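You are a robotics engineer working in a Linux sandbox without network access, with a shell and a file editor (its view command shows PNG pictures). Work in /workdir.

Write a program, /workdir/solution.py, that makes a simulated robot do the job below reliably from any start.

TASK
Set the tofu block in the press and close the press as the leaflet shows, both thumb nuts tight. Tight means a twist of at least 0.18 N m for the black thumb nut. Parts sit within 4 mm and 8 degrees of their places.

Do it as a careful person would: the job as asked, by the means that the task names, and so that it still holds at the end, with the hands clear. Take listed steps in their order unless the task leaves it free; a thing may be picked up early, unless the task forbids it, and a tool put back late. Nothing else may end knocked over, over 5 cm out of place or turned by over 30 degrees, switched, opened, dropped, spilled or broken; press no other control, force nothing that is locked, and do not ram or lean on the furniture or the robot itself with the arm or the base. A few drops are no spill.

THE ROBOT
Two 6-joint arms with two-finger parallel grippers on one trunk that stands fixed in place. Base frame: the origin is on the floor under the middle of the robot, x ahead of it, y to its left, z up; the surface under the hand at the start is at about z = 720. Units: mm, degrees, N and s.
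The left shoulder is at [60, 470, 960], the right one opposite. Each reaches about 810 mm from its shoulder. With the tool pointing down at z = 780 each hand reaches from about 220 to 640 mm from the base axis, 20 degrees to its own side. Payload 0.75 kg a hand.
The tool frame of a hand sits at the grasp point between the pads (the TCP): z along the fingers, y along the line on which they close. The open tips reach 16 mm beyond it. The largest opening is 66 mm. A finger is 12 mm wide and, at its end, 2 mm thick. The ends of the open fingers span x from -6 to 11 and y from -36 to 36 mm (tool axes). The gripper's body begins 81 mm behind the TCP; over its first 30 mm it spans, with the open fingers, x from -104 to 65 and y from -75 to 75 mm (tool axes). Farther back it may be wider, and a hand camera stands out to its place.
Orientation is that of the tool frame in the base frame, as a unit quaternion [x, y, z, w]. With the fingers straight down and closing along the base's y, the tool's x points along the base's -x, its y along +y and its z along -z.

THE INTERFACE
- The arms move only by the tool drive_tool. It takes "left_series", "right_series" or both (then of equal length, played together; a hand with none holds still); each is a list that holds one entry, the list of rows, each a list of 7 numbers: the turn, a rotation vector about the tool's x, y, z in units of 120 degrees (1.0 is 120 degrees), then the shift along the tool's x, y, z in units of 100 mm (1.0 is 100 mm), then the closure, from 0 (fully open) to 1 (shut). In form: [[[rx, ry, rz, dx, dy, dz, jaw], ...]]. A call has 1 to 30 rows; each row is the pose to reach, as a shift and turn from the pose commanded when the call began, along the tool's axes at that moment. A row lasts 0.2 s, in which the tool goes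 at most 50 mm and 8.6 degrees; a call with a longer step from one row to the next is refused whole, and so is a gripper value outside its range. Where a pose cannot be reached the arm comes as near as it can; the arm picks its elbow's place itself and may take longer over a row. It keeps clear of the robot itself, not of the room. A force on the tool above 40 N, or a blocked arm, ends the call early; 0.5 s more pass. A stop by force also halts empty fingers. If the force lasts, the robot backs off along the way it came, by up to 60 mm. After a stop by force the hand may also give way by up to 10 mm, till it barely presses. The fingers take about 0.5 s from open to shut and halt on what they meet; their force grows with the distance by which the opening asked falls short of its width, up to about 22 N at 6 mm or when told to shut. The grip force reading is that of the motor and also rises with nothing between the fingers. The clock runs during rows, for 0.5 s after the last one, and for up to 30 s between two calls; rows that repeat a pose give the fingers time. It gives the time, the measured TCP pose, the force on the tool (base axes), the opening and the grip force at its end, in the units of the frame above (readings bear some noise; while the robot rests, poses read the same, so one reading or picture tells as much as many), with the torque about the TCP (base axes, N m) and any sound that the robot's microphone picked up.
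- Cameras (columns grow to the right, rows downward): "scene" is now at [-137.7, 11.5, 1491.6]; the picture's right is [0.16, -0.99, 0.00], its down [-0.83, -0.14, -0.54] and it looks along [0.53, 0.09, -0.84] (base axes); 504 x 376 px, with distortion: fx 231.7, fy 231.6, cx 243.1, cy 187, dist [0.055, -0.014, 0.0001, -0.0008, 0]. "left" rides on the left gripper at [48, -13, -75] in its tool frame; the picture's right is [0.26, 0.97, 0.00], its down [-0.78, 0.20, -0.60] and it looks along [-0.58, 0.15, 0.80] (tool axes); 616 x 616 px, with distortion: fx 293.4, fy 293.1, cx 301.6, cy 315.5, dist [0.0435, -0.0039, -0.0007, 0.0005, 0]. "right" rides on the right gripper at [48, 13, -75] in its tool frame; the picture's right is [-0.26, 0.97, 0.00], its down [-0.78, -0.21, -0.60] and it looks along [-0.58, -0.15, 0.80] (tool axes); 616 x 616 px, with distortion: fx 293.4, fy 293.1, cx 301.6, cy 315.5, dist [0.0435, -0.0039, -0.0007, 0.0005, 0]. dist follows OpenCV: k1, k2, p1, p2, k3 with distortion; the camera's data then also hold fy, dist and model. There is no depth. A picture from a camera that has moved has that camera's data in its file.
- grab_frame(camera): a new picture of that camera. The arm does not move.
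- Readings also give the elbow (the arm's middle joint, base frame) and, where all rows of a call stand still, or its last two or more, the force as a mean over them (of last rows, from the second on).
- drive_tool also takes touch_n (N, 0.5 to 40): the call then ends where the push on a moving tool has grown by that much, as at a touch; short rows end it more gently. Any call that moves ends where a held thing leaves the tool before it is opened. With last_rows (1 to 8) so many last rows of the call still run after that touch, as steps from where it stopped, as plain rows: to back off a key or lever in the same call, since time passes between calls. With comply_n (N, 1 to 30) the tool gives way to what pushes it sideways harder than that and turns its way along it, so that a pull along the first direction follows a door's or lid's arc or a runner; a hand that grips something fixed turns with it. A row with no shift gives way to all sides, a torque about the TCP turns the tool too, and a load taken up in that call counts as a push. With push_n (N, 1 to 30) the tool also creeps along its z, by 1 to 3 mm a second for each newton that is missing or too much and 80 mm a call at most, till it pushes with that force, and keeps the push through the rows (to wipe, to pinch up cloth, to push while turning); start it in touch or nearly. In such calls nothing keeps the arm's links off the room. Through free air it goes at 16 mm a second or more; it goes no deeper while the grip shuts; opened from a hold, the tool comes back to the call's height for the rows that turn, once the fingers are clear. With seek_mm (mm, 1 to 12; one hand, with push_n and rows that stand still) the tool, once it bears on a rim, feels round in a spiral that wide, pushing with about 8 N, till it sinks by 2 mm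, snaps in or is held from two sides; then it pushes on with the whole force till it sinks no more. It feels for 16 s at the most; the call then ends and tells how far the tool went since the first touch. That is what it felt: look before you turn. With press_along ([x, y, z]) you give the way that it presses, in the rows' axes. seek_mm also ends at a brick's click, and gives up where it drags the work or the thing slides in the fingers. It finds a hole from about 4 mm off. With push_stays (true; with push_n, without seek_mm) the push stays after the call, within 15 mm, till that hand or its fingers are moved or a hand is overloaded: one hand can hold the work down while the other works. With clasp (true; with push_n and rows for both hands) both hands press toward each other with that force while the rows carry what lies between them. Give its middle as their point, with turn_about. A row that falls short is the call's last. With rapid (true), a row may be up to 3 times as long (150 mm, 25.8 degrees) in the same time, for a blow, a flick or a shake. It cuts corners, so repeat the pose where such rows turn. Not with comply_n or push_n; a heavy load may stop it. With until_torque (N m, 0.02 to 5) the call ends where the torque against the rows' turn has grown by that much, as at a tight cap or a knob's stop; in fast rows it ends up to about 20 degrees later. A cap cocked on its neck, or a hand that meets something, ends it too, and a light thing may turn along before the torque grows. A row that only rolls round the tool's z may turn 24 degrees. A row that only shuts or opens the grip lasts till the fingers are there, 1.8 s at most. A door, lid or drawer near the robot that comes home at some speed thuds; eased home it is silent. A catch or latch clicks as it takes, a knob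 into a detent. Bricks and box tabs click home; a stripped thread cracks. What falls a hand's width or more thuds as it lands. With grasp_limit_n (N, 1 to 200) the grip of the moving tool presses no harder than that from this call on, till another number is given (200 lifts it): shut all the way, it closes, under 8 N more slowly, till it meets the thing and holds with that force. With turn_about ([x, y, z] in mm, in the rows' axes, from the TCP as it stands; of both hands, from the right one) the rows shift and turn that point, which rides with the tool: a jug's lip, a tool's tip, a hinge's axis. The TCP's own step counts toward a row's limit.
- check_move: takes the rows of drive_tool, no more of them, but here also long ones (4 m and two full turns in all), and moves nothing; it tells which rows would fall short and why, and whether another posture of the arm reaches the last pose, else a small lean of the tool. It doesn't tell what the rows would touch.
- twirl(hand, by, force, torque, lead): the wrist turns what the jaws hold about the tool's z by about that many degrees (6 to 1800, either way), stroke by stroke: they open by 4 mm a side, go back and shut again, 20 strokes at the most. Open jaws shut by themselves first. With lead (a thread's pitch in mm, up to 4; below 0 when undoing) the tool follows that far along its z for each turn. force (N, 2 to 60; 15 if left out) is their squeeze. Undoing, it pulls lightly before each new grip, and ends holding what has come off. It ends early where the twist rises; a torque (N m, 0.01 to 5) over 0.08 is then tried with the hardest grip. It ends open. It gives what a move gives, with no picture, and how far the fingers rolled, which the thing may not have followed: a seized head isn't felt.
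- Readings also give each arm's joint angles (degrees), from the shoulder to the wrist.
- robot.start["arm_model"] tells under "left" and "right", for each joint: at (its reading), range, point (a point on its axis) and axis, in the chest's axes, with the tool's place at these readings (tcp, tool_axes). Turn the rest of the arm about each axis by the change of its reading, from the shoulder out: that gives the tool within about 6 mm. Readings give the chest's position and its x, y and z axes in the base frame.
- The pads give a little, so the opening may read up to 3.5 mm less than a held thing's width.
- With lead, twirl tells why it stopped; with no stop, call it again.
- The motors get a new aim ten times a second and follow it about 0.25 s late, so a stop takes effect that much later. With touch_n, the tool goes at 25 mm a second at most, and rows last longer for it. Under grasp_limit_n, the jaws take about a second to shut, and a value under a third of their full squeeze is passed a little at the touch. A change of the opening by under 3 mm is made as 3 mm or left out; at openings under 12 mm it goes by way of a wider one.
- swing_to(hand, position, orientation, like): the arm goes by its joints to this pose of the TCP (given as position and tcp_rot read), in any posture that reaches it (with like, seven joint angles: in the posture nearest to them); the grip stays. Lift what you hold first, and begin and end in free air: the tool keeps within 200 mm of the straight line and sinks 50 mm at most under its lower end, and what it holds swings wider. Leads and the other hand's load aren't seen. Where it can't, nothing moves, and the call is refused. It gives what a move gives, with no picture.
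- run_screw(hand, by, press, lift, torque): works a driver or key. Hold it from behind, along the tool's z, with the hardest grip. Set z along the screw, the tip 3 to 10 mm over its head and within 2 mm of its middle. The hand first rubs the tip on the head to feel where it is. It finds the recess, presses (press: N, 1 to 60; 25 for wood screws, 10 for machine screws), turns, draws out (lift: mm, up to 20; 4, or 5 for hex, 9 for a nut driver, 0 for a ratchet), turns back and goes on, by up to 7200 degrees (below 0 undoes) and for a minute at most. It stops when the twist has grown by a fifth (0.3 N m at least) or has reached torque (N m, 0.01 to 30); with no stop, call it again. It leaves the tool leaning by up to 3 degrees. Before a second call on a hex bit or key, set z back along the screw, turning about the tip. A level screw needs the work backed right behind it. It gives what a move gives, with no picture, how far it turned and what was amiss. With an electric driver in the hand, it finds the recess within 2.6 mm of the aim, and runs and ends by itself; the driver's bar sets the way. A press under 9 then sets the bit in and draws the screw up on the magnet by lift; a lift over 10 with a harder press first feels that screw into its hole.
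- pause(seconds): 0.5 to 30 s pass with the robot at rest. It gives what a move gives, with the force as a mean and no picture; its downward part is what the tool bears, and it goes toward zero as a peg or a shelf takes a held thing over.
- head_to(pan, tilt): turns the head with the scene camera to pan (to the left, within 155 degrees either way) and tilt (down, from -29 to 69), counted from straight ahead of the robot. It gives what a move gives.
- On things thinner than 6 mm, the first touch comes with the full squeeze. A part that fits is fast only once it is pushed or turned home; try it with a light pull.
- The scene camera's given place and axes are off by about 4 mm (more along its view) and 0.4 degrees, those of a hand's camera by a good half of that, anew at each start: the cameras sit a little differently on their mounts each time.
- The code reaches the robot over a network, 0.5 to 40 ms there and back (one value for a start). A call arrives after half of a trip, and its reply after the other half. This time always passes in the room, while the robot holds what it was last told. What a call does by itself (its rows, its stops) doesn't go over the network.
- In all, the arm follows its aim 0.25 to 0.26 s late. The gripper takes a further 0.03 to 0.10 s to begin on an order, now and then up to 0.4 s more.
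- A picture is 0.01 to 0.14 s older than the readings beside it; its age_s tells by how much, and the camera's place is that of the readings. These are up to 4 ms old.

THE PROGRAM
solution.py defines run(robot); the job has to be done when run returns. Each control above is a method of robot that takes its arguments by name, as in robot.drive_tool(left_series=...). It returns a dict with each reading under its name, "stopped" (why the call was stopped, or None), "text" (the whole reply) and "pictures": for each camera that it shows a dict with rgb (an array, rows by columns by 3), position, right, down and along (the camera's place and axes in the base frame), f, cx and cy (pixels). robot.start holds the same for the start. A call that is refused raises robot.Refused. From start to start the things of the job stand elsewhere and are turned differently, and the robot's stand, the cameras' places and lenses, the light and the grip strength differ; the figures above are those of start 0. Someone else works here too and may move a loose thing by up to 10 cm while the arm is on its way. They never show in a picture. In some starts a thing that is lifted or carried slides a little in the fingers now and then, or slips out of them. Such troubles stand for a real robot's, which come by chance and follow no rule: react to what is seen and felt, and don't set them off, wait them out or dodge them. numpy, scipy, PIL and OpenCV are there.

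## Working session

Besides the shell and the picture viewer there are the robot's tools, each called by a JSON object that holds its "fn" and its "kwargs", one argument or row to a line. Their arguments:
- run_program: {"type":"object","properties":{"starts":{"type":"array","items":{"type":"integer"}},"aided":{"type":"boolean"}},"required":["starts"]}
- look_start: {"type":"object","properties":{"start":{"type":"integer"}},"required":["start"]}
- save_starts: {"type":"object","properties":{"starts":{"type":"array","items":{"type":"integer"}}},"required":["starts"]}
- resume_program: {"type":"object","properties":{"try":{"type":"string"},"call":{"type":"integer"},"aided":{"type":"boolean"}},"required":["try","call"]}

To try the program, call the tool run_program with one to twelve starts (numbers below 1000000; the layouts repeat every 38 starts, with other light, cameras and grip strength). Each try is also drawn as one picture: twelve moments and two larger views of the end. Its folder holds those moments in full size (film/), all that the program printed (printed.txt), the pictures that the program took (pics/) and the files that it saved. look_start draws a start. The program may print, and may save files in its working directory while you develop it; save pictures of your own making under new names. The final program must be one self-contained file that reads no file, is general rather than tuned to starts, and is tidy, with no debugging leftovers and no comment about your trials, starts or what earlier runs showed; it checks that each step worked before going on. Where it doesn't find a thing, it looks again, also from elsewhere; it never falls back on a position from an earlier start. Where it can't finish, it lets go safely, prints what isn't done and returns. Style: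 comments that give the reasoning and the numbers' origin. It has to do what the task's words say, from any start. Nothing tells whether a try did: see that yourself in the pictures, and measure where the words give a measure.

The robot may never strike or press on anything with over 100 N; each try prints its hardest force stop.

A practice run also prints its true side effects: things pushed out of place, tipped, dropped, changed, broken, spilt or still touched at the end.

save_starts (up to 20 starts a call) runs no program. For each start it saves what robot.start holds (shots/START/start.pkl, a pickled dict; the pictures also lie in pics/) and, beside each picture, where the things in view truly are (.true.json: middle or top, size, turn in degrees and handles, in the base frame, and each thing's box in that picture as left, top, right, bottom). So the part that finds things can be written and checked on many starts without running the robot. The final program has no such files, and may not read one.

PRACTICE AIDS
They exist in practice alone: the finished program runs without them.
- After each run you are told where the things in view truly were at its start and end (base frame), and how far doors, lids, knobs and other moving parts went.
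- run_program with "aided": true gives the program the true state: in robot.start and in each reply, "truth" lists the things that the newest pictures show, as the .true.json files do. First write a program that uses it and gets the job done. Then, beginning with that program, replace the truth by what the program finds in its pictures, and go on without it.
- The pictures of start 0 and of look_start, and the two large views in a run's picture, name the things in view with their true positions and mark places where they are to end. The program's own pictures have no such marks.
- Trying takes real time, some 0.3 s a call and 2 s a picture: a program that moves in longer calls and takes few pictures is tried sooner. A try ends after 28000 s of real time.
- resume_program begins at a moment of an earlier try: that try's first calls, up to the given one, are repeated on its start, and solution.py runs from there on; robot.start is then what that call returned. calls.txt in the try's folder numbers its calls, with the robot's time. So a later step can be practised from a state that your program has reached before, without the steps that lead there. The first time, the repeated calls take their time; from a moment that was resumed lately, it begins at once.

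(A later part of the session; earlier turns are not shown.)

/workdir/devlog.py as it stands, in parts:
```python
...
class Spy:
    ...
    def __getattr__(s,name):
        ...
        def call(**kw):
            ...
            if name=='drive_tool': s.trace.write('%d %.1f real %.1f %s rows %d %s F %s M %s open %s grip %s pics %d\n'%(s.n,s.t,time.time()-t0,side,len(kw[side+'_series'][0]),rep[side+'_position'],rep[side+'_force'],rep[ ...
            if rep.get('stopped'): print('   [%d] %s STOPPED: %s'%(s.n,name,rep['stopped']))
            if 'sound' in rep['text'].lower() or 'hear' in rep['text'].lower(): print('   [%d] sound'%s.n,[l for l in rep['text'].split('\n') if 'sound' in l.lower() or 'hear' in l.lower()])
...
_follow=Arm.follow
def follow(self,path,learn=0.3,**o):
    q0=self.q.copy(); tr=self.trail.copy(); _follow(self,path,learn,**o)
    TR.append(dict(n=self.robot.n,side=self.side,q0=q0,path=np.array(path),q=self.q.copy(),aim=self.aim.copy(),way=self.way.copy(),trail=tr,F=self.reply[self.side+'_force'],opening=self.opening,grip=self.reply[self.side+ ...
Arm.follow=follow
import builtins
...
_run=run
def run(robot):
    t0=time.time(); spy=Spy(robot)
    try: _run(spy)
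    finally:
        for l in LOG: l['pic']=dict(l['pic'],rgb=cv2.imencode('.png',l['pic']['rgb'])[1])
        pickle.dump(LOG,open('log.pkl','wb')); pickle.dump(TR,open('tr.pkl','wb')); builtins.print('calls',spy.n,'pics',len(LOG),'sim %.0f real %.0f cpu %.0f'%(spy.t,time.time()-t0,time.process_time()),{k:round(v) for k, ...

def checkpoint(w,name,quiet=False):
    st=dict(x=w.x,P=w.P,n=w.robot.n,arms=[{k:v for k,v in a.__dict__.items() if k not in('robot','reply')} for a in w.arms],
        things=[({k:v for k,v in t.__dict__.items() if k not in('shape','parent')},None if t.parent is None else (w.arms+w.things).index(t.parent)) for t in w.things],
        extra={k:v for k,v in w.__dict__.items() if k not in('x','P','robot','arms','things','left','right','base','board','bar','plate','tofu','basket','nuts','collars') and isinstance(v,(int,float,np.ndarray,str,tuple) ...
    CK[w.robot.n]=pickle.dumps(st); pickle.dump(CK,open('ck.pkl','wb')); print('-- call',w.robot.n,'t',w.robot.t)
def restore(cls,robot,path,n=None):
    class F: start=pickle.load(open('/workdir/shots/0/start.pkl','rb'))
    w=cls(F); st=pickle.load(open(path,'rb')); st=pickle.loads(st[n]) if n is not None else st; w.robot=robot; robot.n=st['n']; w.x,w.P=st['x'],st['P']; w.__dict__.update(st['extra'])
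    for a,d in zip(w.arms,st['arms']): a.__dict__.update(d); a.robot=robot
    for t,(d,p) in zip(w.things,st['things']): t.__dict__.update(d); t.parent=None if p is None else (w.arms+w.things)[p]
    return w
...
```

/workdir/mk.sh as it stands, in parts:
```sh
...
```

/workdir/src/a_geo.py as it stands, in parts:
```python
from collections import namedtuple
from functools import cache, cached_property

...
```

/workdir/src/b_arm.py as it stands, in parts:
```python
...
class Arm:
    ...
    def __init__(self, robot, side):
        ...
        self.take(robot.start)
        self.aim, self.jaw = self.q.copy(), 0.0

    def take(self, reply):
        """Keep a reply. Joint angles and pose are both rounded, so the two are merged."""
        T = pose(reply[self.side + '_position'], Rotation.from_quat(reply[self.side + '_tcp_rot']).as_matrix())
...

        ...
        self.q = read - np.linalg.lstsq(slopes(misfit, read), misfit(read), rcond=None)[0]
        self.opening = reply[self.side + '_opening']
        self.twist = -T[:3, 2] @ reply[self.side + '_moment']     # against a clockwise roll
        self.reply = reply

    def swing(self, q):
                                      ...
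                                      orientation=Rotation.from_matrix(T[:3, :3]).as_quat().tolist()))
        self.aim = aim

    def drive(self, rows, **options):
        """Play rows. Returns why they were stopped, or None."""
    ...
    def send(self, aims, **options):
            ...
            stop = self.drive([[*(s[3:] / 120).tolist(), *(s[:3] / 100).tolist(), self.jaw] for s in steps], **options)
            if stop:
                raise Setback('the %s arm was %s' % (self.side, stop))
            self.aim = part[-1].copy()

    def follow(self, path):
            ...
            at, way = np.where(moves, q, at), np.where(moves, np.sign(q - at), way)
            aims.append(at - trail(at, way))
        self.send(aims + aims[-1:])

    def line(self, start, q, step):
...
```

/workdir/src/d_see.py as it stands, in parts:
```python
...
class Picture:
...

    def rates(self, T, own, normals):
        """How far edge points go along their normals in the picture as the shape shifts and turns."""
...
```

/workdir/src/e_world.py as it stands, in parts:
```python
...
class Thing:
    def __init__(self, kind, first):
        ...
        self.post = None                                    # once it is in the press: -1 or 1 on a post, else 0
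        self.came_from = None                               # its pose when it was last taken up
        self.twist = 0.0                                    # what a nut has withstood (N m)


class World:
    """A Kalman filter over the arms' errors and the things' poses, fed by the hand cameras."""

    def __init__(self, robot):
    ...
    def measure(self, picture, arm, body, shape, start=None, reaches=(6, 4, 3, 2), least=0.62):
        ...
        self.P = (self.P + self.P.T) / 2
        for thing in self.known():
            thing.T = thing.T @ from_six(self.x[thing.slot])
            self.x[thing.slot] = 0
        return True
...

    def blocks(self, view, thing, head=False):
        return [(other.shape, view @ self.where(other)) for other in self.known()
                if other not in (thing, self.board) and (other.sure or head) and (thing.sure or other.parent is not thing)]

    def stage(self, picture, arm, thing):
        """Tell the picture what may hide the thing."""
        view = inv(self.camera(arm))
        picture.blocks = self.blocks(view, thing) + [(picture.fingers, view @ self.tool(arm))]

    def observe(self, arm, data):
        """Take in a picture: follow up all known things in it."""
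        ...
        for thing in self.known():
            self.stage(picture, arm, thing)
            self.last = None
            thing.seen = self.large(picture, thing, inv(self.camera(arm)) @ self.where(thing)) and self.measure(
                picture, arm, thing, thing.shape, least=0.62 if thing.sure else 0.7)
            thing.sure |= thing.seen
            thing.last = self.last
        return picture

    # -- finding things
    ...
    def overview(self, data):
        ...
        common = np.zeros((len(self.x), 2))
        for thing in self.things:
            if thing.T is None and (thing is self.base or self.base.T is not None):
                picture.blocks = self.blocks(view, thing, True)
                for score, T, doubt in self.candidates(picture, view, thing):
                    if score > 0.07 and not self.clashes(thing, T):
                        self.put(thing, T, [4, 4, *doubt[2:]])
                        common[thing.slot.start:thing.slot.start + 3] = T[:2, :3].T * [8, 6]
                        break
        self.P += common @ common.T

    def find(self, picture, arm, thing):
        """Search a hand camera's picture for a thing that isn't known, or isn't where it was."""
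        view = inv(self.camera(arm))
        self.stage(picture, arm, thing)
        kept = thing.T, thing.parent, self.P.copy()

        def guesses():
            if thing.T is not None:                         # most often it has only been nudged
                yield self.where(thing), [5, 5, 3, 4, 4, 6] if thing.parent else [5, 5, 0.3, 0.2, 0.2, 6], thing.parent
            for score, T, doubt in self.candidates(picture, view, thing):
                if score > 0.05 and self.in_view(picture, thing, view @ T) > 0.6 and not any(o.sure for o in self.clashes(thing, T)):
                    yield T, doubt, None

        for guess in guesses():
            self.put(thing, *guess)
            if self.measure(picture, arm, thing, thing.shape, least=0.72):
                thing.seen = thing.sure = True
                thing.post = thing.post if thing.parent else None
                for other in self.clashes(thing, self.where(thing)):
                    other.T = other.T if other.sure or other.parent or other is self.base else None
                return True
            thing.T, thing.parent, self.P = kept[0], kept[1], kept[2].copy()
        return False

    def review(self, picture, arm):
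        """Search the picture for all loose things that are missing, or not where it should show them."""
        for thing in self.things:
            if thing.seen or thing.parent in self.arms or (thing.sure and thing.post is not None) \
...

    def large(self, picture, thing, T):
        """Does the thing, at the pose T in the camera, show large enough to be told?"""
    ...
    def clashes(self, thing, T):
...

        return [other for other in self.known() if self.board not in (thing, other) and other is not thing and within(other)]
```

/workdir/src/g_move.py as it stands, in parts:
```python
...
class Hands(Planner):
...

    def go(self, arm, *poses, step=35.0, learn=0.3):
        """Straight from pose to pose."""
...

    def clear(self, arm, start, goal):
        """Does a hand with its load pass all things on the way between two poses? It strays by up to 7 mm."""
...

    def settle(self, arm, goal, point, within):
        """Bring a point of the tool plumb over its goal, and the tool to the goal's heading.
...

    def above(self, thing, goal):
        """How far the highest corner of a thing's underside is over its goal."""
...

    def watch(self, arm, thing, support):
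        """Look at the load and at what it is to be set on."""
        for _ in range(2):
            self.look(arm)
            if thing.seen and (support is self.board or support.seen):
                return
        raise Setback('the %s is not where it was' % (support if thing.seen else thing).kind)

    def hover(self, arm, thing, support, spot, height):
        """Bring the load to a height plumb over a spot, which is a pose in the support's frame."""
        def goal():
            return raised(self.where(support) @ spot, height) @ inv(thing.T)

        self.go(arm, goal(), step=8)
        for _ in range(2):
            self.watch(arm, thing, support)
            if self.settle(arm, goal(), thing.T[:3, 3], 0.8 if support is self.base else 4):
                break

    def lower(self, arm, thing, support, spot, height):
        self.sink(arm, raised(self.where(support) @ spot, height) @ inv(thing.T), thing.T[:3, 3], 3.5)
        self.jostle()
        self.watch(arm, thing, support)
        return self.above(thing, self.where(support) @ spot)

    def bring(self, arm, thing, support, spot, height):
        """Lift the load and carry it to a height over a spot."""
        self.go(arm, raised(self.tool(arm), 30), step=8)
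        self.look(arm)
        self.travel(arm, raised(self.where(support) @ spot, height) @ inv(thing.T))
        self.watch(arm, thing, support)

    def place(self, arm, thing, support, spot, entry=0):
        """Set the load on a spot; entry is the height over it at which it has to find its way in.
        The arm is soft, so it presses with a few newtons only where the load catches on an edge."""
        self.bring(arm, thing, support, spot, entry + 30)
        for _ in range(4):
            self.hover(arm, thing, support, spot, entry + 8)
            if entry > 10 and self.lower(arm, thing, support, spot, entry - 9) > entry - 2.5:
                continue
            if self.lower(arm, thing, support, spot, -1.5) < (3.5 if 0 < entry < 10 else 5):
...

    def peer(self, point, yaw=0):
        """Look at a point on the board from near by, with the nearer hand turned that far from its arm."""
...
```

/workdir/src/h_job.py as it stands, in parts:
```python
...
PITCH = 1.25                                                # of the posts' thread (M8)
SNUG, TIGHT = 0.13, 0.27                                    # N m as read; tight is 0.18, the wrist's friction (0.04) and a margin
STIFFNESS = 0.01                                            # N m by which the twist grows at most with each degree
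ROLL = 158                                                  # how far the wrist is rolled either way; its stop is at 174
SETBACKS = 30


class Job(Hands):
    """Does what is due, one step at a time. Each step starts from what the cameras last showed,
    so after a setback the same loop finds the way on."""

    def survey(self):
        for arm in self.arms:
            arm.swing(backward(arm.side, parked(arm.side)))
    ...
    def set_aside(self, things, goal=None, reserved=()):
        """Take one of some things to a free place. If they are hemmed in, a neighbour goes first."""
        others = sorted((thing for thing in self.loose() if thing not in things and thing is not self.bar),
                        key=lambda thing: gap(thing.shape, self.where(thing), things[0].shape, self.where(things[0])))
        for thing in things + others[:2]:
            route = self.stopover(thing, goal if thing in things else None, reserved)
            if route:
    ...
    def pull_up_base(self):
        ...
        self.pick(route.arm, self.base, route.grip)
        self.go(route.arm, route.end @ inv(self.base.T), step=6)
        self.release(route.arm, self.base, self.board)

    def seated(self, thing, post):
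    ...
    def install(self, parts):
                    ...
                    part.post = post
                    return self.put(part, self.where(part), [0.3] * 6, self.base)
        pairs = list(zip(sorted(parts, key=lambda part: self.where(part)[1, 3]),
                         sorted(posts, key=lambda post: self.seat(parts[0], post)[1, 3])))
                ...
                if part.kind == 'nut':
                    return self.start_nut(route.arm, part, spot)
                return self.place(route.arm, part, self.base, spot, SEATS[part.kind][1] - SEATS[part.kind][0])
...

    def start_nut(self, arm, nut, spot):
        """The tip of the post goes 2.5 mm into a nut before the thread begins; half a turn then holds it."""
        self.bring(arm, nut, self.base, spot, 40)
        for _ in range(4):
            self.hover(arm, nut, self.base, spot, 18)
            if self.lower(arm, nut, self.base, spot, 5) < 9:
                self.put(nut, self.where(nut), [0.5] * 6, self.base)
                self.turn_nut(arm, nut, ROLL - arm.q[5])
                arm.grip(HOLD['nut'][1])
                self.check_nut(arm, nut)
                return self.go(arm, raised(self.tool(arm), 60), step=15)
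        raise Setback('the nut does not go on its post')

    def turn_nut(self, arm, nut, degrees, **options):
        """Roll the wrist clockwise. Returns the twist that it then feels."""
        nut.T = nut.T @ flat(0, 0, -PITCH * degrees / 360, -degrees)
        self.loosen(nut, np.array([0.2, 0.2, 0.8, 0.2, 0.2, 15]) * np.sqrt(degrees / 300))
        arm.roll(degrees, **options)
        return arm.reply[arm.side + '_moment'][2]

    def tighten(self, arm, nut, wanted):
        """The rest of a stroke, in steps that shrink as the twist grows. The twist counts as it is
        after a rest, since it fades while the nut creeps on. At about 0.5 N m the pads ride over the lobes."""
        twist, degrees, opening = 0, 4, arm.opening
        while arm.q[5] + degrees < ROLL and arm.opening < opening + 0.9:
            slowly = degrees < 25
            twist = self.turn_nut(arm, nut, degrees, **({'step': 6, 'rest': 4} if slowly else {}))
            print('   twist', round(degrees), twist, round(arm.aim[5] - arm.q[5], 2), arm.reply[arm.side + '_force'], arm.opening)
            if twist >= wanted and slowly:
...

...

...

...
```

View /workdir/v/a.png

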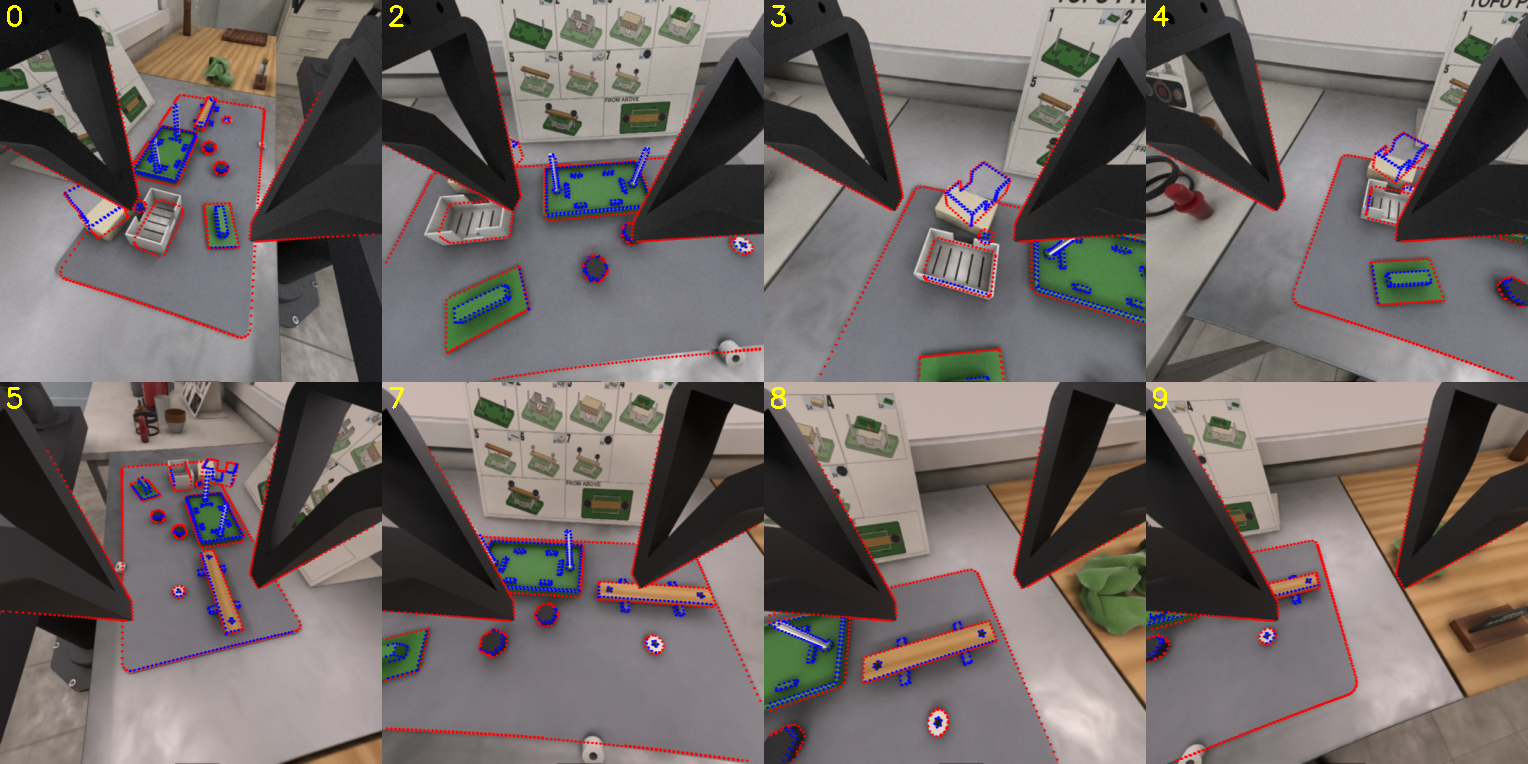

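```bash
cd /workdir; export OMP_NUM_THREADS=1 OPENBLAS_NUM_THREADS=1; cat >> ck.py <<'E'
def at_pic(run,i,log=None):
    log=log or pickle.load(open(glob.glob(f'runs/{run}*/log.pkl')[0],'rb')); l=log[i]; w=load(run,l['call']); s=l['state']
    w.x,w.P=s['x'].copy(),s['P'].copy()
    for a,q,lf in zip(w.arms,s['q'],s['looked']): a.q,a.looked_from=q,lf
    for t,(T,p,sure) in zip(w.things,s['things']): t.T,t.sure,t.parent=T,sure,None if p is None else getattr(w,p) if isinstance(p,str) else w.things[p]
    arm=getattr(w,l['side']); arm.opening=l['opening']
    return w,arm,dict(l['pic'],rgb=cv2.imdecode(l['pic']['rgb'],1)),l
E
cat > t22.py <<'E'
from ck import *
log=pickle.load(open('runs/026_start11/log.pkl','rb')); ims=[]
for i in range(30):
    w,arm,d,l=at_pic('026_start11',i,log); pic=w.observe(arm,d); view=inv(w.camera(arm))
    p=apply(view,(287,-105,730)); u=pic.project(p)
    if pic.inside(u) and np.linalg.norm(p)<450:
        c=[t for t in w.collars if not t.sure][0]; c.T=None; w.stage(pic,arm,c)
        print(i,'dist',round(np.linalg.norm(p)),u.round(),'over',-w.on_board(np.array([287,-105,730.])).round(1),[(round(s,2),q[:2].round()) for s,q in w.blobs(pic,view,c)])
        for s,T,doubt in w.candidates(pic,view,c):
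            if np.linalg.norm(T[:2,3]-[287,-105])<30: print('    cand',round(s,2),to_six(T).round(1),'view',w.in_view(pic,c,view@T))
        w.last=None; ok=w.find(pic,arm,c); print('    find',ok,w.last,ok and to_six(c.T).round(1))
        im=draw(pic,[(c.shape,view@c.T)] if ok else [],5); im=cv2.getRectSubPix(im,(300,300),tuple(map(float,u*5))); ims.append(cv2.rotate(im,cv2.ROTATE_180))
mont(ims,'v/a.png',5,1)
for t in log[2]['truth']:
    if 'collar' in t['name']: print(t)
E
python3 t22.py
```

```text
2 dist 360 [45. 34.] over 7.4 [(np.float32(0.26), array([542., 292.])), (np.float32(0.17), array([ 295., -102.])), (np.float32(0.08), array([ 648., -140.])), (np.float32(0.06), array([488., 145.]))]
    cand 0.18 [ 295.9 -103.7  727.9   -0.   -36.6   -0. ] view 1.0
    find True (np.float64(0.7799475371611775), np.float64(1.6275284258266884)) [ 297.4 -101.2  731.     1.1  -42.6   -0. ]
6 dist 365 [412. 150.] over 11.3 [(np.float32(0.27), array([ 292., -105.])), (np.float32(0.08), array([465., 132.])), (np.float32(0.07), array([478., -90.])), (np.float32(0.07), array([448.,  35.]))]
    cand 0.34 [ 294.5 -105.   727.3    0.6  -30.3    0. ] view 1.0
    find True (np.float64(0.8894179894179894), np.float64(2.191864330732977)) [ 295.  -104.6  727.3    1.   -39.1    0.4]
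7 dist 303 [275.  10.] over 11.1 [(np.float32(0.19), array([ 295., -105.])), (np.float32(0.08), array([438.,  18.])), (np.float32(0.07), array([ 472., -152.])), (np.float32(0.06), array([475., -92.]))]
    cand 0.28 [ 295.  -105.   727.2    0.7  -36.4    0. ] view 0.7142857142857143
    find True (np.float64(0.9924242424242424), np.float64(1.329521560856879)) [ 295.9 -104.4  729.8    1.4  -42.2   -0. ]
16 dist 297 [523. 133.] over 5.5 [(np.float32(0.39), array([ 290., -105.])), (np.float32(0.09), array([468., -92.])), (np.float32(0.06), array([ 470., -160.])), (np.float32(0.06), array([ 472., -245.]))]
    cand 0.43 [ 291.5 -105.   728.4    0.4  -36.6    0. ] view 1.0
    find True (np.float64(0.8470965309200603), np.float64(1.1376930779473684)) [ 292.1 -106.4  730.2   -0.   -42.3   -0.4]
17 dist 257 [348.  31.] over 5.5 [(np.float32(0.16), array([ 290., -105.])), (np.float32(0.08), array([472., -92.])), (np.float32(0.08), array([ 465., -152.])), (np.float32(0.07), array([460., 132.]))]
    cand 0.27 [ 291.3 -104.2  728.2    0.3  -36.6    0. ] view 0.8979591836734694
    find True (np.float64(0.9568171608265947), np.float64(0.920467398515934)) [ 291.6 -104.3  729.     0.5  -42.3    0.3]
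20 dist 330 [ 69. 234.] over 6.0 [(np.float32(0.24), array([270., -82.])), (np.float32(0.09), array([465., -85.])), (np.float32(0.07), array([278., -10.])), (np.float32(0.05), array([510., 155.]))]
    cand 0.12 [260.7 -92.8 720.    0.    0.    0. ] view 1.0
    find False (np.float64(0.38831422980150965), np.float64(0.04841819412391023)) False
{'name': 'white collar', 'centre': [287.0, -105.0, 731.0], 'size': [24.0, 24.0, 10.0], 'yaw': -74.0, 'tilt': 42, 'foot_top_z': [717.0, 745.0]}
{'name': 'white collar', 'centre': [406.0, -195.0, 734.0], 'size': [24.0, 24.0, 10.0], 'yaw': 57.0, 'tilt': 0, 'foot_top_z': [729.0, 739.0]}
```

View /workdir/v/a.png

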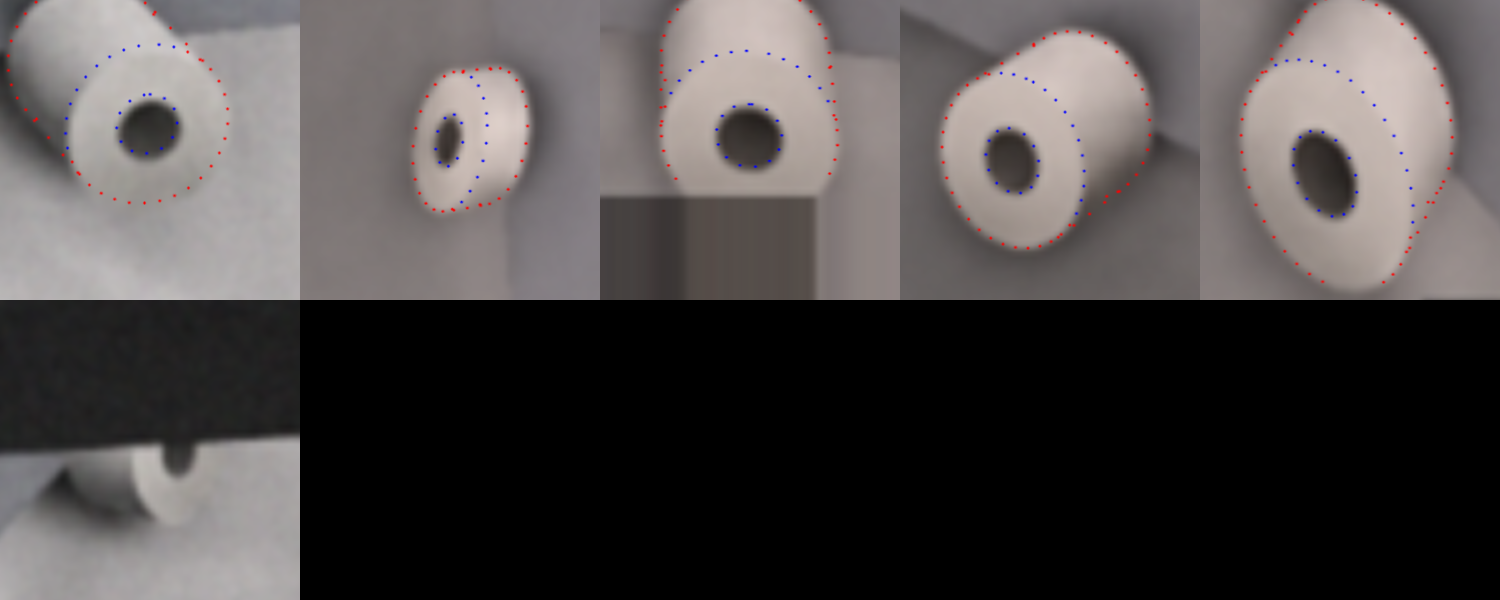

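```bash
cd /workdir; python3 - <<'E'
def sub(f,*pairs):
    s=open(f).read()
    for a,b in zip(pairs[::2],pairs[1::2]):
        assert s.count(a)==1,(f,a,s.count(a)); s=s.replace(a,b)
    open(f,'w').write(s)
def between(f,a,b,new):
    s=open(f).read(); i=s.index(a); j=s.index(b,i) if b else len(s); open(f,'w').write(s[:i]+new+s[j:])

sub('src/b_arm.py',
"""        self.aim, self.jaw = self.q.copy(), 0.0
""","""        self.aim, self.jaw = self.q.copy(), 0.0
        self.held = np.zeros(6, bool)                       # the joints that are commanded to the middle of their bands
        self.lost = False                                   # a load has left the fingers
""",
"""        self.opening = reply[self.side + '_opening']
        self.twist = -T[:3, 2] @ reply[self.side + '_moment']     # against a clockwise roll
        self.reply = reply
""","""        self.opening, self.squeeze = reply[self.side + '_opening'], reply[self.side + '_grip_force']
        self.push = reply[self.side + '_force'][2]
        self.twist = -T[:3, 2] @ reply[self.side + '_moment']       # against a clockwise roll
""",
"""        self.aim = aim

""","""        self.aim, self.held = aim, np.ones(6, bool)

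""",
"""            if stop:
""","""            if stop:
                self.lost |= 'left the tool' in stop
""",
"""            aims.append(at - trail(at, way))
        self.send(aims + aims[-1:])
""","""            aims.append(np.where(self.held & (way == 0), self.aim, at - trail(at, way)))
        self.held = way == 0
        self.send(aims + aims[-1:])
""")

sub('src/d_see.py',
"""    def rates(self""","""    def mottle(self, T, height):
        \"\"\"How unevenly bright a palm's breadth about the pose T is, at some height over it.\"\"\"
        pixels = self.project(apply(T, level(grid(span(36, 3), span(18, 3)), height)))
        columns, rows = np.clip(pixels, 0, self.size - 1).astype(int).T
        return np.ptp(np.percentile(self.log[rows, columns].mean(1), [10, 90]))

    def rates(self""")

f='src/e_world.py'
between(f,"        for thing in self.known():\n            self.stage(picture, arm, thing)\n            self.last = None","        return picture\n",
"""        for thing in self.things:
            thing.seen, thing.last = False, None
        for good in (0.85, 0):                              # the plain matches first: they steady the doubtful ones
            for thing in self.known():
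                if not thing.seen and self.large(picture, thing, inv(self.camera(arm)) @ self.where(thing)):
                    self.stage(picture, arm, thing)
                    self.last = None
                    thing.seen = self.measure(picture, arm, thing, thing.shape, least=max(good, thing.least()))
                    thing.sure |= thing.seen
                    thing.last = self.last
""")
sub(f,
"""        self.twist = 0.0                                    # what a nut has withstood (N m)
""","""        self.twist = 0.0                                    # what a nut has withstood (N m)

    def least(self):
        \"\"\"The share of its edges that must match. The tofu's bare outline all but fits the basket, too.\"\"\"
        return 0.62 if self.sure else 0.85 if self.kind == 'tofu' and self.parent is None else 0.72
""",
"""                    if score > 0.07 and not self.clashes(thing, T):
""","""                    # Both may look white, but the tofu's top is even, and the basket's is not.
                    rival = self.basket if picture.mottle(view @ T, 40) < 0.16 else self.tofu
                    if score > 0.07 and thing is not rival and not self.clashes(thing, T):
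""",
"""        kept = thing.T, thing.parent, self.P.copy()

        def guesses():
            if thing.T is not None:                         # most often it has only been nudged
                yield self.where(thing), [5, 5, 3, 4, 4, 6] if thing.parent else [5, 5, 0.3, 0.2, 0.2, 6], thing.parent
""","""        kept, sure, thing.sure = (thing.T, thing.parent, self.P.copy()), thing.sure, False

        def guesses():
            if thing.post:                                  # a nut stays on its post's axis
                yield self.where(thing), [0.2, 0.2, 3, 0.3, 0.3, 20], thing.parent
            elif thing.T is not None:                       # most often it has only been nudged
                yield self.where(thing), [5, 5, 3, 4, 4, 6] if thing.parent else [5, 5, 0.3, 0.2, 0.2, 6], thing.parent
""",
"""        view = inv(self.camera(arm))
        self.stage(picture, arm, thing)
        kept, sure, thing.sure = (thing.T, thing.parent, self.P.copy()), thing.sure, False
""","""        view = inv(self.camera(arm))
        kept, sure, thing.sure = (thing.T, thing.parent, self.P.copy()), thing.sure, False
        self.stage(picture, arm, thing)
""",
"""least=0.72):
                thing.seen""","""least=thing.least()):
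                thing.seen""",
"""kept[2].copy()
        return False
""","""kept[2].copy()
        thing.sure = sure
        return False
""",
"(thing.sure or other.parent is not thing)]","(thing.sure or thing is not self.base or other.parent is not thing)]" if 0 else "(thing.sure or other.parent is not thing)]")
between(f,"            self.stage(picture, arm, thing)\n            if thing.T is None:\n                self.find","    def large",
"""            self.stage(picture, arm, thing)
            T = None if thing.T is None or thing is self.board else inv(self.camera(arm)) @ self.where(thing)
            due = T is not None and self.in_view(picture, thing, T) > 0.8
            if (due or not thing.sure) and not self.find(picture, arm, thing) and due and np.linalg.norm(T[:3, 3]) < 320:
                thing.T, thing.sure = thing.T if thing.sure or thing.parent or thing is self.base else None, False

""")

f='src/g_move.py'
between(f,"    def go(self","    def clear",'''    def go(self, arm, *poses, step=35.0):
        """Straight from pose to pose."""
        path = [arm.q]
        for T in poses:
            path += arm.line(path[-1], self.joints(arm, T), step)
        arm.follow(path[1:])

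''')
between(f,"    def settle(self","    def above",'''    def sink(self, arm, goal, way=(0, 0, -1), step=3.5):
        """Come in slowly along a line through the goal: such a move ends within about 0.5 mm of the
        line, which no small correction would. Returns the fingertips' miss: beside the line, and short."""
        def miss():
            off = apply(goal, TIP) - apply(self.tool(arm), TIP)
            return np.linalg.norm(np.cross(off, way)), off @ way

        self.go(arm, pose(-np.array(way) * max(miss()[1] - 2, 7)) @ goal, goal, step=step)
        if miss()[1] > 2 and arm.push < 3.5:                # short, though nothing holds it up
            self.go(arm, pose(np.array(way) * miss()[1] / 2) @ goal, step=step)
        print('   sink', np.round(miss(), 2), arm.push)
        return miss()

    def pick(self, arm, thing, G):
        """Take a thing with the grip G."""
        least, opening, grip = HOLD[thing.kind]
        planned = self.where(thing) @ G
        depth = min(thing.shape.high[2], 19 if thing is self.base else 99) - apply(G, TIP)[2]
        for move, height in ((self.travel, depth + 70), (partial(self.go, step=12), depth + 10)):
            move(arm, self.where(thing) @ G @ pose((0, 0, -height)))
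            self.look(arm)
            change = to_six(inv(planned) @ self.where(thing) @ G) if thing.seen else None
            if change is None or np.linalg.norm(change[:3]) > 12 or np.linalg.norm(change[3:]) > 8:
                raise Setback('the %s is not as it was' % thing.kind)
            if abs(arm.opening - opening) > 3:
                arm.grip(opening)
        goal = self.where(thing) @ G
        for _ in range(2):
            beside, short = self.sink(arm, goal, goal[:3, 2], 5)
            if beside < 2 and short < 3.5:
                break
        if short > 4.5:
            raise Setback('the fingers do not get round the %s' % thing.kind)
        thing.came_from, thing.stood_on, arm.lost = self.where(thing), thing.parent or self.board, False
        self.put(thing, thing.came_from, [0.1] * 6, arm)
        self.slide(thing, SEIZED)
        arm.grip(*grip)
        print('   gripped', arm.opening, arm.squeeze)
        if not least < arm.opening < least + 10 or arm.squeeze < 3:
            raise Setback('the fingers have missed the %s' % thing.kind)

''')
between(f,"    def watch(self","    def peer",'''    def watch(self, arm, thing, support):
        """Look at the load and at what it is to be set on."""
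        for _ in range(2):
            self.look(arm)
            if thing.seen and (support is self.board or support.seen):
                return
        missed = support if thing.seen else thing
        missed.sure = False
        raise Setback('the %s is not where it was' % missed.kind)

    def hover(self, arm, thing, support, spot, height):
        """Bring the load to a height plumb over a spot, which is a pose in the support's frame."""
        for _ in range(2):
            self.go(arm, raised(self.where(support) @ spot, height) @ inv(thing.T), step=8)
            self.watch(arm, thing, support)
            if np.linalg.norm(self.offset(thing, support, spot)[:2]) < 3:
                break

    def offset(self, thing, support, spot):
        return (inv(self.where(support) @ spot) @ self.where(thing))[:3, 3]

    def lower(self, arm, thing, support, spot, height):
        self.sink(arm, raised(self.where(support) @ spot, height) @ inv(thing.T))
        self.jostle()
        self.watch(arm, thing, support)
        return self.above(thing, self.where(support) @ spot)

    def bring(self, arm, thing, support, spot, height):
        """Lift the load and carry it to a height over a spot."""
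        self.go(arm, raised(self.tool(arm), 30), step=8)
        self.look(arm)
        self.travel(arm, raised(self.where(support) @ spot, height) @ inv(thing.T))
        self.watch(arm, thing, support)

    def place(self, arm, thing, support, spot, entry=0):
        """Set the load on a spot; entry is the height over it at which it has to find its way in.
        The arm is soft, so it presses with a few newtons only where the load catches on an edge."""
        self.bring(arm, thing, support, spot, entry + 30)
        for _ in range(5):
            self.hover(arm, thing, support, spot, entry + 9)
            if entry > 10 and self.lower(arm, thing, support, spot, entry - 9) > entry - 2.5:
                continue
            if self.lower(arm, thing, support, spot, -1.5) < (3.5 if 0 < entry < 10 else 5):
                return self.release(arm, thing, support, (self.where(support) @ spot)[2, 3])
        raise Setback('the %s does not go home' % thing.kind)

    def release(self, arm, thing, support, height):
        """Let go of the load, which comes to lie about that high, then back off and look at it."""
        T = self.where(thing)
        if support is self.board:
            self.put(thing, *min(self.resting(thing, T[:3, 3], yaw_of(T)), key=lambda rest: abs(rest[0][2, 3] - height)))
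        else:
            self.put(thing, flat(*T[:2, 3], height, yaw_of(T)), [1.2, 1.2, 0.6, 0.5, 0.5, 1.2], support)
        thing.sure = False
        arm.grip(max(HOLD[thing.kind][1], min(arm.opening + 10, 66)))
        self.go(arm, self.tool(arm) @ pose((0, 0, -60)), step=15)
        arm.grip(66)
        self.look(arm)

    def put_back(self, arm, thing):
        """Get rid of a load after a setback: where it came from, unless it is no longer held."""
        if arm.lost or arm.opening < HOLD[thing.kind][0] or arm.squeeze < 2:
            return self.release(arm, thing, self.board, BOARD_TOP)
        if thing is not self.base and np.linalg.norm(self.where(thing)[:3, 3] - thing.came_from[:3, 3]) > 3:
            self.travel(arm, raised(thing.came_from, 40) @ inv(thing.T))
            self.sink(arm, thing.came_from @ inv(thing.T), step=5)
        self.release(arm, thing, thing.stood_on, thing.came_from[2, 3])

''')
sub('src/a_geo.py','from collections import namedtuple','from collections import Counter, namedtuple','cache, cached_property','cache, cached_property, partial')
sub('src/e_world.py',"""        self.came_from = None                               # its pose when it was last taken up
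""","""        self.came_from = self.stood_on = None               # its pose and support when it was last taken up
""")

f='src/h_job.py'
sub(f,"""SNUG, TIGHT = 0.13, 0.27                                    # N m as read; tight is 0.18, the wrist's friction (0.04) and a margin
""","""SNUG, TIGHT = 0.13, 0.3                                     # N m as read; tight is 0.18, the wrist's friction (0.04) and a margin
""","""SETBACKS = 30
""","""STEPS, REPEATS = 90, 5                                      # the job takes about 25 steps; how often one setback may recur
""",
"""finds the way on.\"\"\"
""","""finds the way on.\"\"\"

    surveyed = False
""",
"""        others = sorted((thing for thing in self.loose() if thing not in things and thing is not self.bar),
                        key=lambda thing: gap(thing.shape, self.where(thing), things[0].shape, self.where(things[0])))
        for thing in things + others[:2]:
""","""        def room(thing):
            return gap(thing.shape, self.where(thing), things[0].shape, self.where(things[0]))

        others = [thing for thing in self.loose() if thing not in things and thing is not self.bar and room(thing) < 30]
        for thing in things + sorted(others, key=room):
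""",
"""        self.go(route.arm, route.end @ inv(self.base.T), step=6)
        self.release(route.arm, self.base, self.board)
""","""        self.go(route.arm, raised(route.end, -1.5) @ inv(self.base.T), step=6)
        self.release(route.arm, self.base, self.board, BOARD_TOP)
""",
"""                    return self.put(part, self.where(part), [0.3] * 6, self.base)
""","""                    return self.put(part, self.where(part), [0.3] * 6, self.base)
""")
between(f,"    def start_nut","    # -- the order of things",'''    def start_nut(self, arm, nut, spot):
        """The tip of the post goes 2.5 mm into a nut before the thread begins; half a turn then holds it.
        A nut that rests on the tip's edge is hardly higher, but lies beside the axis."""
        self.bring(arm, nut, self.base, spot, 40)
        for _ in range(7):
            self.hover(arm, nut, self.base, spot, 18)
            if self.lower(arm, nut, self.base, spot, 5) < 8.6 and np.linalg.norm(self.offset(nut, self.base, spot)[:2]) < 1:
                on_axis = flat(*spot[:2, 3], 104.5, yaw_of(inv(self.where(self.base)) @ self.where(nut)))
                self.put(nut, self.where(self.base) @ on_axis, [0.15, 0.15, 0.5, 0.3, 0.3, 2], self.base)
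                self.turn_nut(arm, nut, ROLL - arm.q[5])
                self.let_go(arm, nut)
                return self.go(arm, raised(self.tool(arm), 60), step=15)
        raise Setback('the nut does not go on its post')

    def turn_nut(self, arm, nut, degrees, **options):
        """Roll the wrist clockwise. That drags the base a little."""
        nut.T = nut.T @ flat(0, 0, -PITCH * degrees / 360, -degrees)
        self.loosen(nut, np.array([0, 0, 0.8, 0.2, 0.2, 15]) * np.sqrt(degrees / 300))
        self.loosen(self.base, np.array([3.5, 3.5, 0, 0, 0, 3]) * np.sqrt(degrees / 300))
        arm.roll(degrees, **options)

    def tighten(self, arm, nut, wanted):
        """A stroke in steps that shrink as the twist grows. The twist counts as it is after a rest,
        since it fades while the nut creeps on. The stroke ends early where the pads begin to ride
        over the lobes, and after 60 degrees under load, since the base might be turning along."""
        degrees, loaded, opening = 4, 0, arm.opening
        while arm.q[5] + degrees < ROLL and loaded < 60:
            slowly = degrees < 24
            self.turn_nut(arm, nut, degrees, **({'step': 6, 'rest': 4} if slowly else {}))
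            print('   twist', round(degrees), round(arm.twist, 2), round(arm.aim[5] - arm.q[5], 2), arm.push, arm.opening)
            nut.twist, riding = arm.twist * slowly, arm.opening > opening + 0.9
            if riding and nut.twist > 0.8 * TIGHT:          # a weak grip can give no more, and that is enough
                nut.twist = max(nut.twist, TIGHT)
            if nut.twist >= wanted or (riding and slowly):
                break
            loaded += degrees * (arm.twist > 0.17)
            degrees = 24 if arm.twist < 0.08 else np.clip((wanted + 0.04 - arm.twist) / STIFFNESS, 4, 20)

    def let_go(self, arm, nut):
        """Stop pressing, open, and roll back till the camera faces the press."""
        arm.follow([arm.q])
        arm.grip(HOLD['nut'][1])
        arm.roll(-arm.q[5])
        self.check_nut(arm, nut)

    def check_nut(self, arm, nut):
        self.jostle()
        for _ in range(2):
            self.look(arm)
            if nut.seen:
                print('   nut', to_six(nut.T).round(1), to_six(self.where(self.base))[[0, 1, 5]].round(1))
                return
        nut.sure = self.base.sure = False
        raise Setback('the nut is not where it was')

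    def screw(self, nut, height=0, twist=np.inf):
        """Run a nut down to a height, or else till it holds a twist, in strokes of the wrist."""
        def over(roll):
            T = downward(apply(self.where(nut), (0, 0, 6 + TIP[2])), 0)
            return T @ flat(0, 0, 0, roll - self.joints(arm, T)[5])

        arm = min(self.arms, key=lambda arm: np.linalg.norm(self.where(nut)[:2, 3] - SHOULDER[arm.side][:2]))
        print('== screw', nut.post, height, twist, arm.side)
        self.travel(arm, raised(over(0), 45))
        arm.grip(HOLD['nut'][1])
        self.check_nut(arm, nut)
        for _ in range(12):
            if nut.T[2, 3] < height + 0.3 or nut.twist >= twist:
                return self.go(arm, raised(self.tool(arm), 60), step=15)
            # Roll back to where the pads meet two dales, and get onto the nut's axis.
            first = 30 - ROLL if nut.twist < 0.1 else -30
            first += wrap(yaw_of(inv(self.tool(arm)) @ self.where(nut)) + arm.q[5] - first, 60)
            arm.roll(first - arm.q[5])
            for _ in range(3):
                off = apply(inv(self.tool(arm)) @ self.where(nut), (0, 0, 6)) - TIP * [0, 0, 1]
                if np.linalg.norm(off[:2]) < 1.1 and abs(off[2]) < 3:
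                    break
                self.sink(arm, over(first))
            arm.grip(0)
            print('   off', off.round(1), arm.opening)
            if abs(arm.opening - 30.5) > 2.2:
                raise Setback('the fingers have missed the nut')
            self.go(arm, raised(self.tool(arm), -4), step=4)        # pressing keeps the base from turning along
            if height:
                self.turn_nut(arm, nut, min(ROLL - arm.q[5], (nut.T[2, 3] - height) / PITCH * 360), until_torque=0.25)
            else:
                self.tighten(arm, nut, twist)
            self.let_go(arm, nut)
        raise Setback('a nut does not get tight')

''')
between(f,"def run(robot)",None,'''def run(robot):
    job, setbacks, troubled = Job(robot), Counter(), False
    for _ in range(STEPS):
        try:
            if troubled:
                job.free_hands()
            troubled = False
            if max(setbacks.values(), default=0) >= REPEATS or job.step() is False:
                break
        except (Setback, robot.Refused) as setback:
            print('== SETBACK', setback)
            setbacks[str(setback)] += 1
            troubled = True
    for arm in job.arms:
        job.park(arm)
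    print('; '.join(job.undone()) or 'The press is closed and both nuts are tight.')
''')
sub('devlog.py',"""def follow(self,path,learn=0.3,**o):
    q0=self.q.copy(); tr=self.trail.copy(); _follow(self,path,learn,**o)
    TR.append(dict(n=self.robot.n,side=self.side,q0=q0,path=np.array(path),q=self.q.copy(),aim=self.aim.copy(),way=self.way.copy(),trail=tr,F=self.reply[self.side+'_force'],opening=self.opening,grip=self.reply[self.side+'_grip_force']))
""","""def follow(self,path):
    q0=self.q.copy(); _follow(self,path)
    TR.append(dict(n=self.robot.n,side=self.side,q0=q0,path=np.array(path),q=self.q.copy(),aim=self.aim.copy(),F=self.robot.last[self.side+'_force'],opening=self.opening,grip=self.squeeze))
""","if k not in('shape','parent')}","if k not in('shape','parent','stood_on')}",
"""            if rep.get('stopped'):""","""            if 'measured one' in rep['text'] and not rep.get('stopped'): print('   [%d] RESET'%s.n,rep['text'][:300])
            if rep.get('stopped'):""")
E
grep -n "reply\[" src/*.py | grep -v b_arm; ./mk.sh devlog.py; python3 -m pyflakes solution.py 2>&1 | head
```

```text
python3.13: No module named pyflakes
```

```bash
cd /workdir; cat > ed.py <<'E'
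def sub(f,*pairs):
    f='src/'+f if not f.endswith('devlog.py') else f
    s=open(f).read()
    for a,b in zip(pairs[::2],pairs[1::2]):
        assert s.count(a)==1,(f,a,s.count(a)); s=s.replace(a,b)
    open(f,'w').write(s)
def between(f,a,b,new):
    f='src/'+f
    s=open(f).read(); assert s.count(a)==1,(a,s.count(a)); i=s.index(a); j=s.index(b,i) if b else len(s); open(f,'w').write(s[:i]+new+s[j:])
E
python3 - <<'E'
from ed import *
f='e_world.py'
between(f,"    def blocks(self","    def observe",'''    def stage(self, picture, arm, thing, riders=True):
        """Tell the picture what may hide the thing, with or without what rides on it."""
        view = inv(self.camera(arm))
        picture.blocks = [(picture.fingers, view @ self.tool(arm))] + [
            (other.shape, view @ self.where(other)) for other in self.known()
            if other.sure and other not in (thing, self.board) and (riders or other.parent is not thing)]

''')
sub(f,"picture.blocks = self.blocks(view, thing, True)","picture.blocks = [(other.shape, view @ self.where(other)) for other in self.known() if other is not self.board]",
'''    def least(self):
        """The share of its edges that must match. The tofu's bare outline all but fits the basket, too."""
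        return 0.62 if self.sure else 0.85 if self.kind == 'tofu' and self.parent is None else 0.72
''','''    def proof(self):
        """The share of its edges that must match at first sight. The tofu's bare outline all but fits the basket, too."""
        return 0.85 if self.kind == 'tofu' and self.parent is None else 0.72
''',"least=max(good, thing.least()))","least=max(good, 0.62 if thing.sure else thing.proof()))")
between(f,"    def find(self","    def review",'''    def find(self, picture, arm, thing):
        """Search a hand camera's picture for a thing that isn't known, or isn't where it was."""
        view, kept = inv(self.camera(arm)), (thing.T, thing.parent, self.P.copy())

        def guesses():
            if thing.post:                                  # on its post's axis, or else only nudged
                yield self.where(thing), [0.2, 0.2, 3, 0.3, 0.3, 20], thing.parent
            elif thing.T is not None:
                yield self.where(thing), [5, 5, 3, 4, 4, 6] if thing.parent else [5, 5, 0.3, 0.2, 0.2, 6], thing.parent
            self.stage(picture, arm, thing, riders=False)
            yield from [(T, doubt, None) for score, T, doubt in self.candidates(picture, view, thing) if score > 0.05
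                        and self.in_view(picture, thing, view @ T) > 0.6
                        and not any(other.sure for other in self.clashes(thing, T))]

        for guess in guesses():
            self.put(thing, *guess)
            self.stage(picture, arm, thing)
            if self.measure(picture, arm, thing, thing.shape, least=thing.proof()):
                thing.seen = thing.sure = True
                thing.post = thing.post if thing.parent else None
                for other in self.clashes(thing, self.where(thing)):
                    other.T = other.T if other.sure or other.parent or other is self.base else None
                return True
            thing.T, thing.parent, self.P = kept[0], kept[1], kept[2].copy()
        return False

''')
sub(f,"            self.stage(picture, arm, thing)\n            T = None if","            self.stage(picture, arm, thing, riders=False)\n            T = None if",
"if self.board not in (thing, other) and other is not thing and within(other)]","\n                if self.board not in (thing, other) and thing not in (other, other.parent) and within(other)]",
"self.came_from = self.stood_on = None               # its pose and support when it was last taken up",
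"self.came_from = self.bound_for = None              # where it was last taken up, and where it was to go")
sub(f,"self.known() \n","self.known()\n")
f='g_move.py'
sub(f,"""        thing.came_from, thing.stood_on, arm.lost = self.where(thing), thing.parent or self.board, False
""","""        thing.came_from = thing.bound_for = self.where(thing)
        arm.lost = False
""",
"""        self.go(arm, raised(self.tool(arm), 30), step=8)
""","""        thing.bound_for = self.where(support) @ spot
        self.go(arm, raised(self.tool(arm), 30), step=8)
""",
"self.release(arm, thing, support, (self.where(support) @ spot)[2, 3])","self.release(arm, thing, thing.bound_for[2, 3])",
"def release(self, arm, thing, support, height):","def release(self, arm, thing, height):",
"""        if support is self.board:
            self.put(thing, *min(""","""        if height < BOARD_TOP + 15 and not self.over_base(thing):
            self.put(thing, *min(""",
"[1.2, 1.2, 0.6, 0.5, 0.5, 1.2], support)","[1.2, 1.2, 0.6, 0.5, 0.5, 1.2], self.base)",
"""            return self.release(arm, thing, self.board, BOARD_TOP)
""","""            below = [T[2, 3] for T in (thing.came_from, thing.bound_for) if np.linalg.norm((T - self.where(thing))[:2, 3]) < 8]
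            return self.release(arm, thing, min(below, default=BOARD_TOP + FLOOR * self.over_base(thing)))
""",
"self.release(arm, thing, thing.stood_on, thing.came_from[2, 3])","self.release(arm, thing, thing.came_from[2, 3])",
"""    def release(self""","""    def over_base(self, thing):
        return thing is not self.base and np.all(np.abs(self.offset(thing, self.base, np.eye(4))[:2]) < self.base.shape.high[:2])

    def release(self""")
sub(f,"if height < BOARD_TOP + 15 and not self.over_base(thing):","if not self.over_base(thing):")
f='h_job.py'
sub(f,"self.release(route.arm, self.base, self.board, BOARD_TOP)","self.release(route.arm, self.base, BOARD_TOP)",
"self.start_nut(route.arm, part, spot)","self.start_nut(route.arm, part, spot, post)","def start_nut(self, arm, nut, spot):","def start_nut(self, arm, nut, spot, post):",
"""                self.turn_nut(arm, nut, ROLL - arm.q[5])
""","""                nut.post = post
                self.turn_nut(arm, nut, ROLL - arm.q[5])
""",
"""    for arm in job.arms:
        job.park(arm)
""","""    for arm in job.arms:
        with suppress(Setback, robot.Refused):
            job.park(arm)
""")
sub('a_geo.py',"from functools","from contextlib import suppress\nfrom functools")
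sub('devlog.py',"('shape','parent','stood_on')","('shape','parent')")
E
./mk.sh devlog.py; export OMP_NUM_THREADS=1 OPENBLAS_NUM_THREADS=1; time python3 t11.py 2>&1 | cut -c1-250
```

```text
0 9s 
    base(-0 -5 0 -0) boar(-1 -4 -0 -0) bar(-2 -5 -1 -0) plat(-0 -4 0 -0) tofu(1 -4 1 0) bask(0 -5 -0 -0) nut(-2 -3 -0 -2) nut(-1 -4 -0 0) coll(-2 -4 -0 -0) coll(-3 -4 -0 -0)
3 12s 
    base(1 3 0 0) boar(0 3 -0 0) bar(1 3 -1 0) plat(1 3 -0 1) tofu(-0 3 -0 -0) bask(-0 3 -0 0) nut(1 3 -0 -0) nut(2 3 0 -0) coll(1 2 -0 -0) coll(1 4 -0 -0)
6 11s 
    base(5 -1 0 -0) boar(4 -0 -0 -0) bar(3 -1 -1 -0) plat(5 -0 -0 -1) tofu(6 -0 0 -1) bask(6 -1 -0 -1) nut(2 -0 -0 0) nut(3 -1 -0 -0) coll(4 -0 -0 0) coll(5 -0 -0 -0)
9 14s 
    base(4 -2 0 -0) boar(3 -2 -0 -0) bar(3 -2 -0 -0) plat(4 -1 -0 -0) tofu(5 -1 -0 0) bask(4 -1 -0 0) nut(3 -1 -0 -2) nut(2 -2 -0 3) coll(2 -2 -0 -0) coll(2 -1 0 0)
11 11s 
    base(1 3 0 1) boar(1 3 -0 1) bar(3 3 -1 1) plat(-1 2 0 1) tofu(-1 3 -0 0) bask(-1 3 0 1) nut(1 2 -0 0) nut(1 2 -0 1) coll(3 2 -0 0) coll(5 1 10 0)
13 12s 
    base(1 -3 0 -0) boar(0 -3 -0 -0) bar(-0 -3 -0 -0) plat(0 -3 -0 -0) tofu(0 -3 -0 0) bask(1 -3 -0 -1) nut(-0 -3 -0 -0) nut(-0 -3 0 -0) coll(-0 -3 0 0) coll(-0 -3 -0 0)
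15 11s 
    base(1 0 0 -0) boar(1 1 -0 -0) bar(0 1 -1 -0) plat(2 0 -0 -1) tofu(2 1 -0 -1) bask(2 1 -0 -0) nut(1 1 -0 -0) nut(1 1 -0 -0) coll(2 1 -0 0) coll(-0 5 10 0)
30 14s 
    base(-3 2 0 0) boar(-4 2 -0 0) bar(-4 2 -0 -0) plat(-4 2 -0 0) tofu(-4 2 0 0) bask(-4 3 -0 -0) nut(-3 2 -0 -1) nut(-4 1 0 0) coll(-3 2 0 0) coll(-3 2 -0 0)
33 11s 
    base(-4 4 0 0) boar(-5 4 -0 0) bar(-3 4 -1 0) plat(-5 3 -0 -0) tofu(-6 3 0 0) bask(-6 4 -0 0) nut(-3 4 -0 0) nut(-5 2 0 1) coll(-3 4 -0 0) coll(-3 3 0 -0)
36 14s 
    base(-1 -2 0 -0) boar(-2 -2 -0 -0) bar(-2 -2 -1 -0) plat(-1 -2 -0 -0) tofu(-1 -2 -0 -0) bask(-1 -2 -0 -0) nut(-1 -2 -0 3) nut(-2 -2 -0 0) coll(-1 -2 -0 0) coll(-1 -2 -0 -0)
real	1m8.623s
user	1m49.687s
sys	0m7.910s
```

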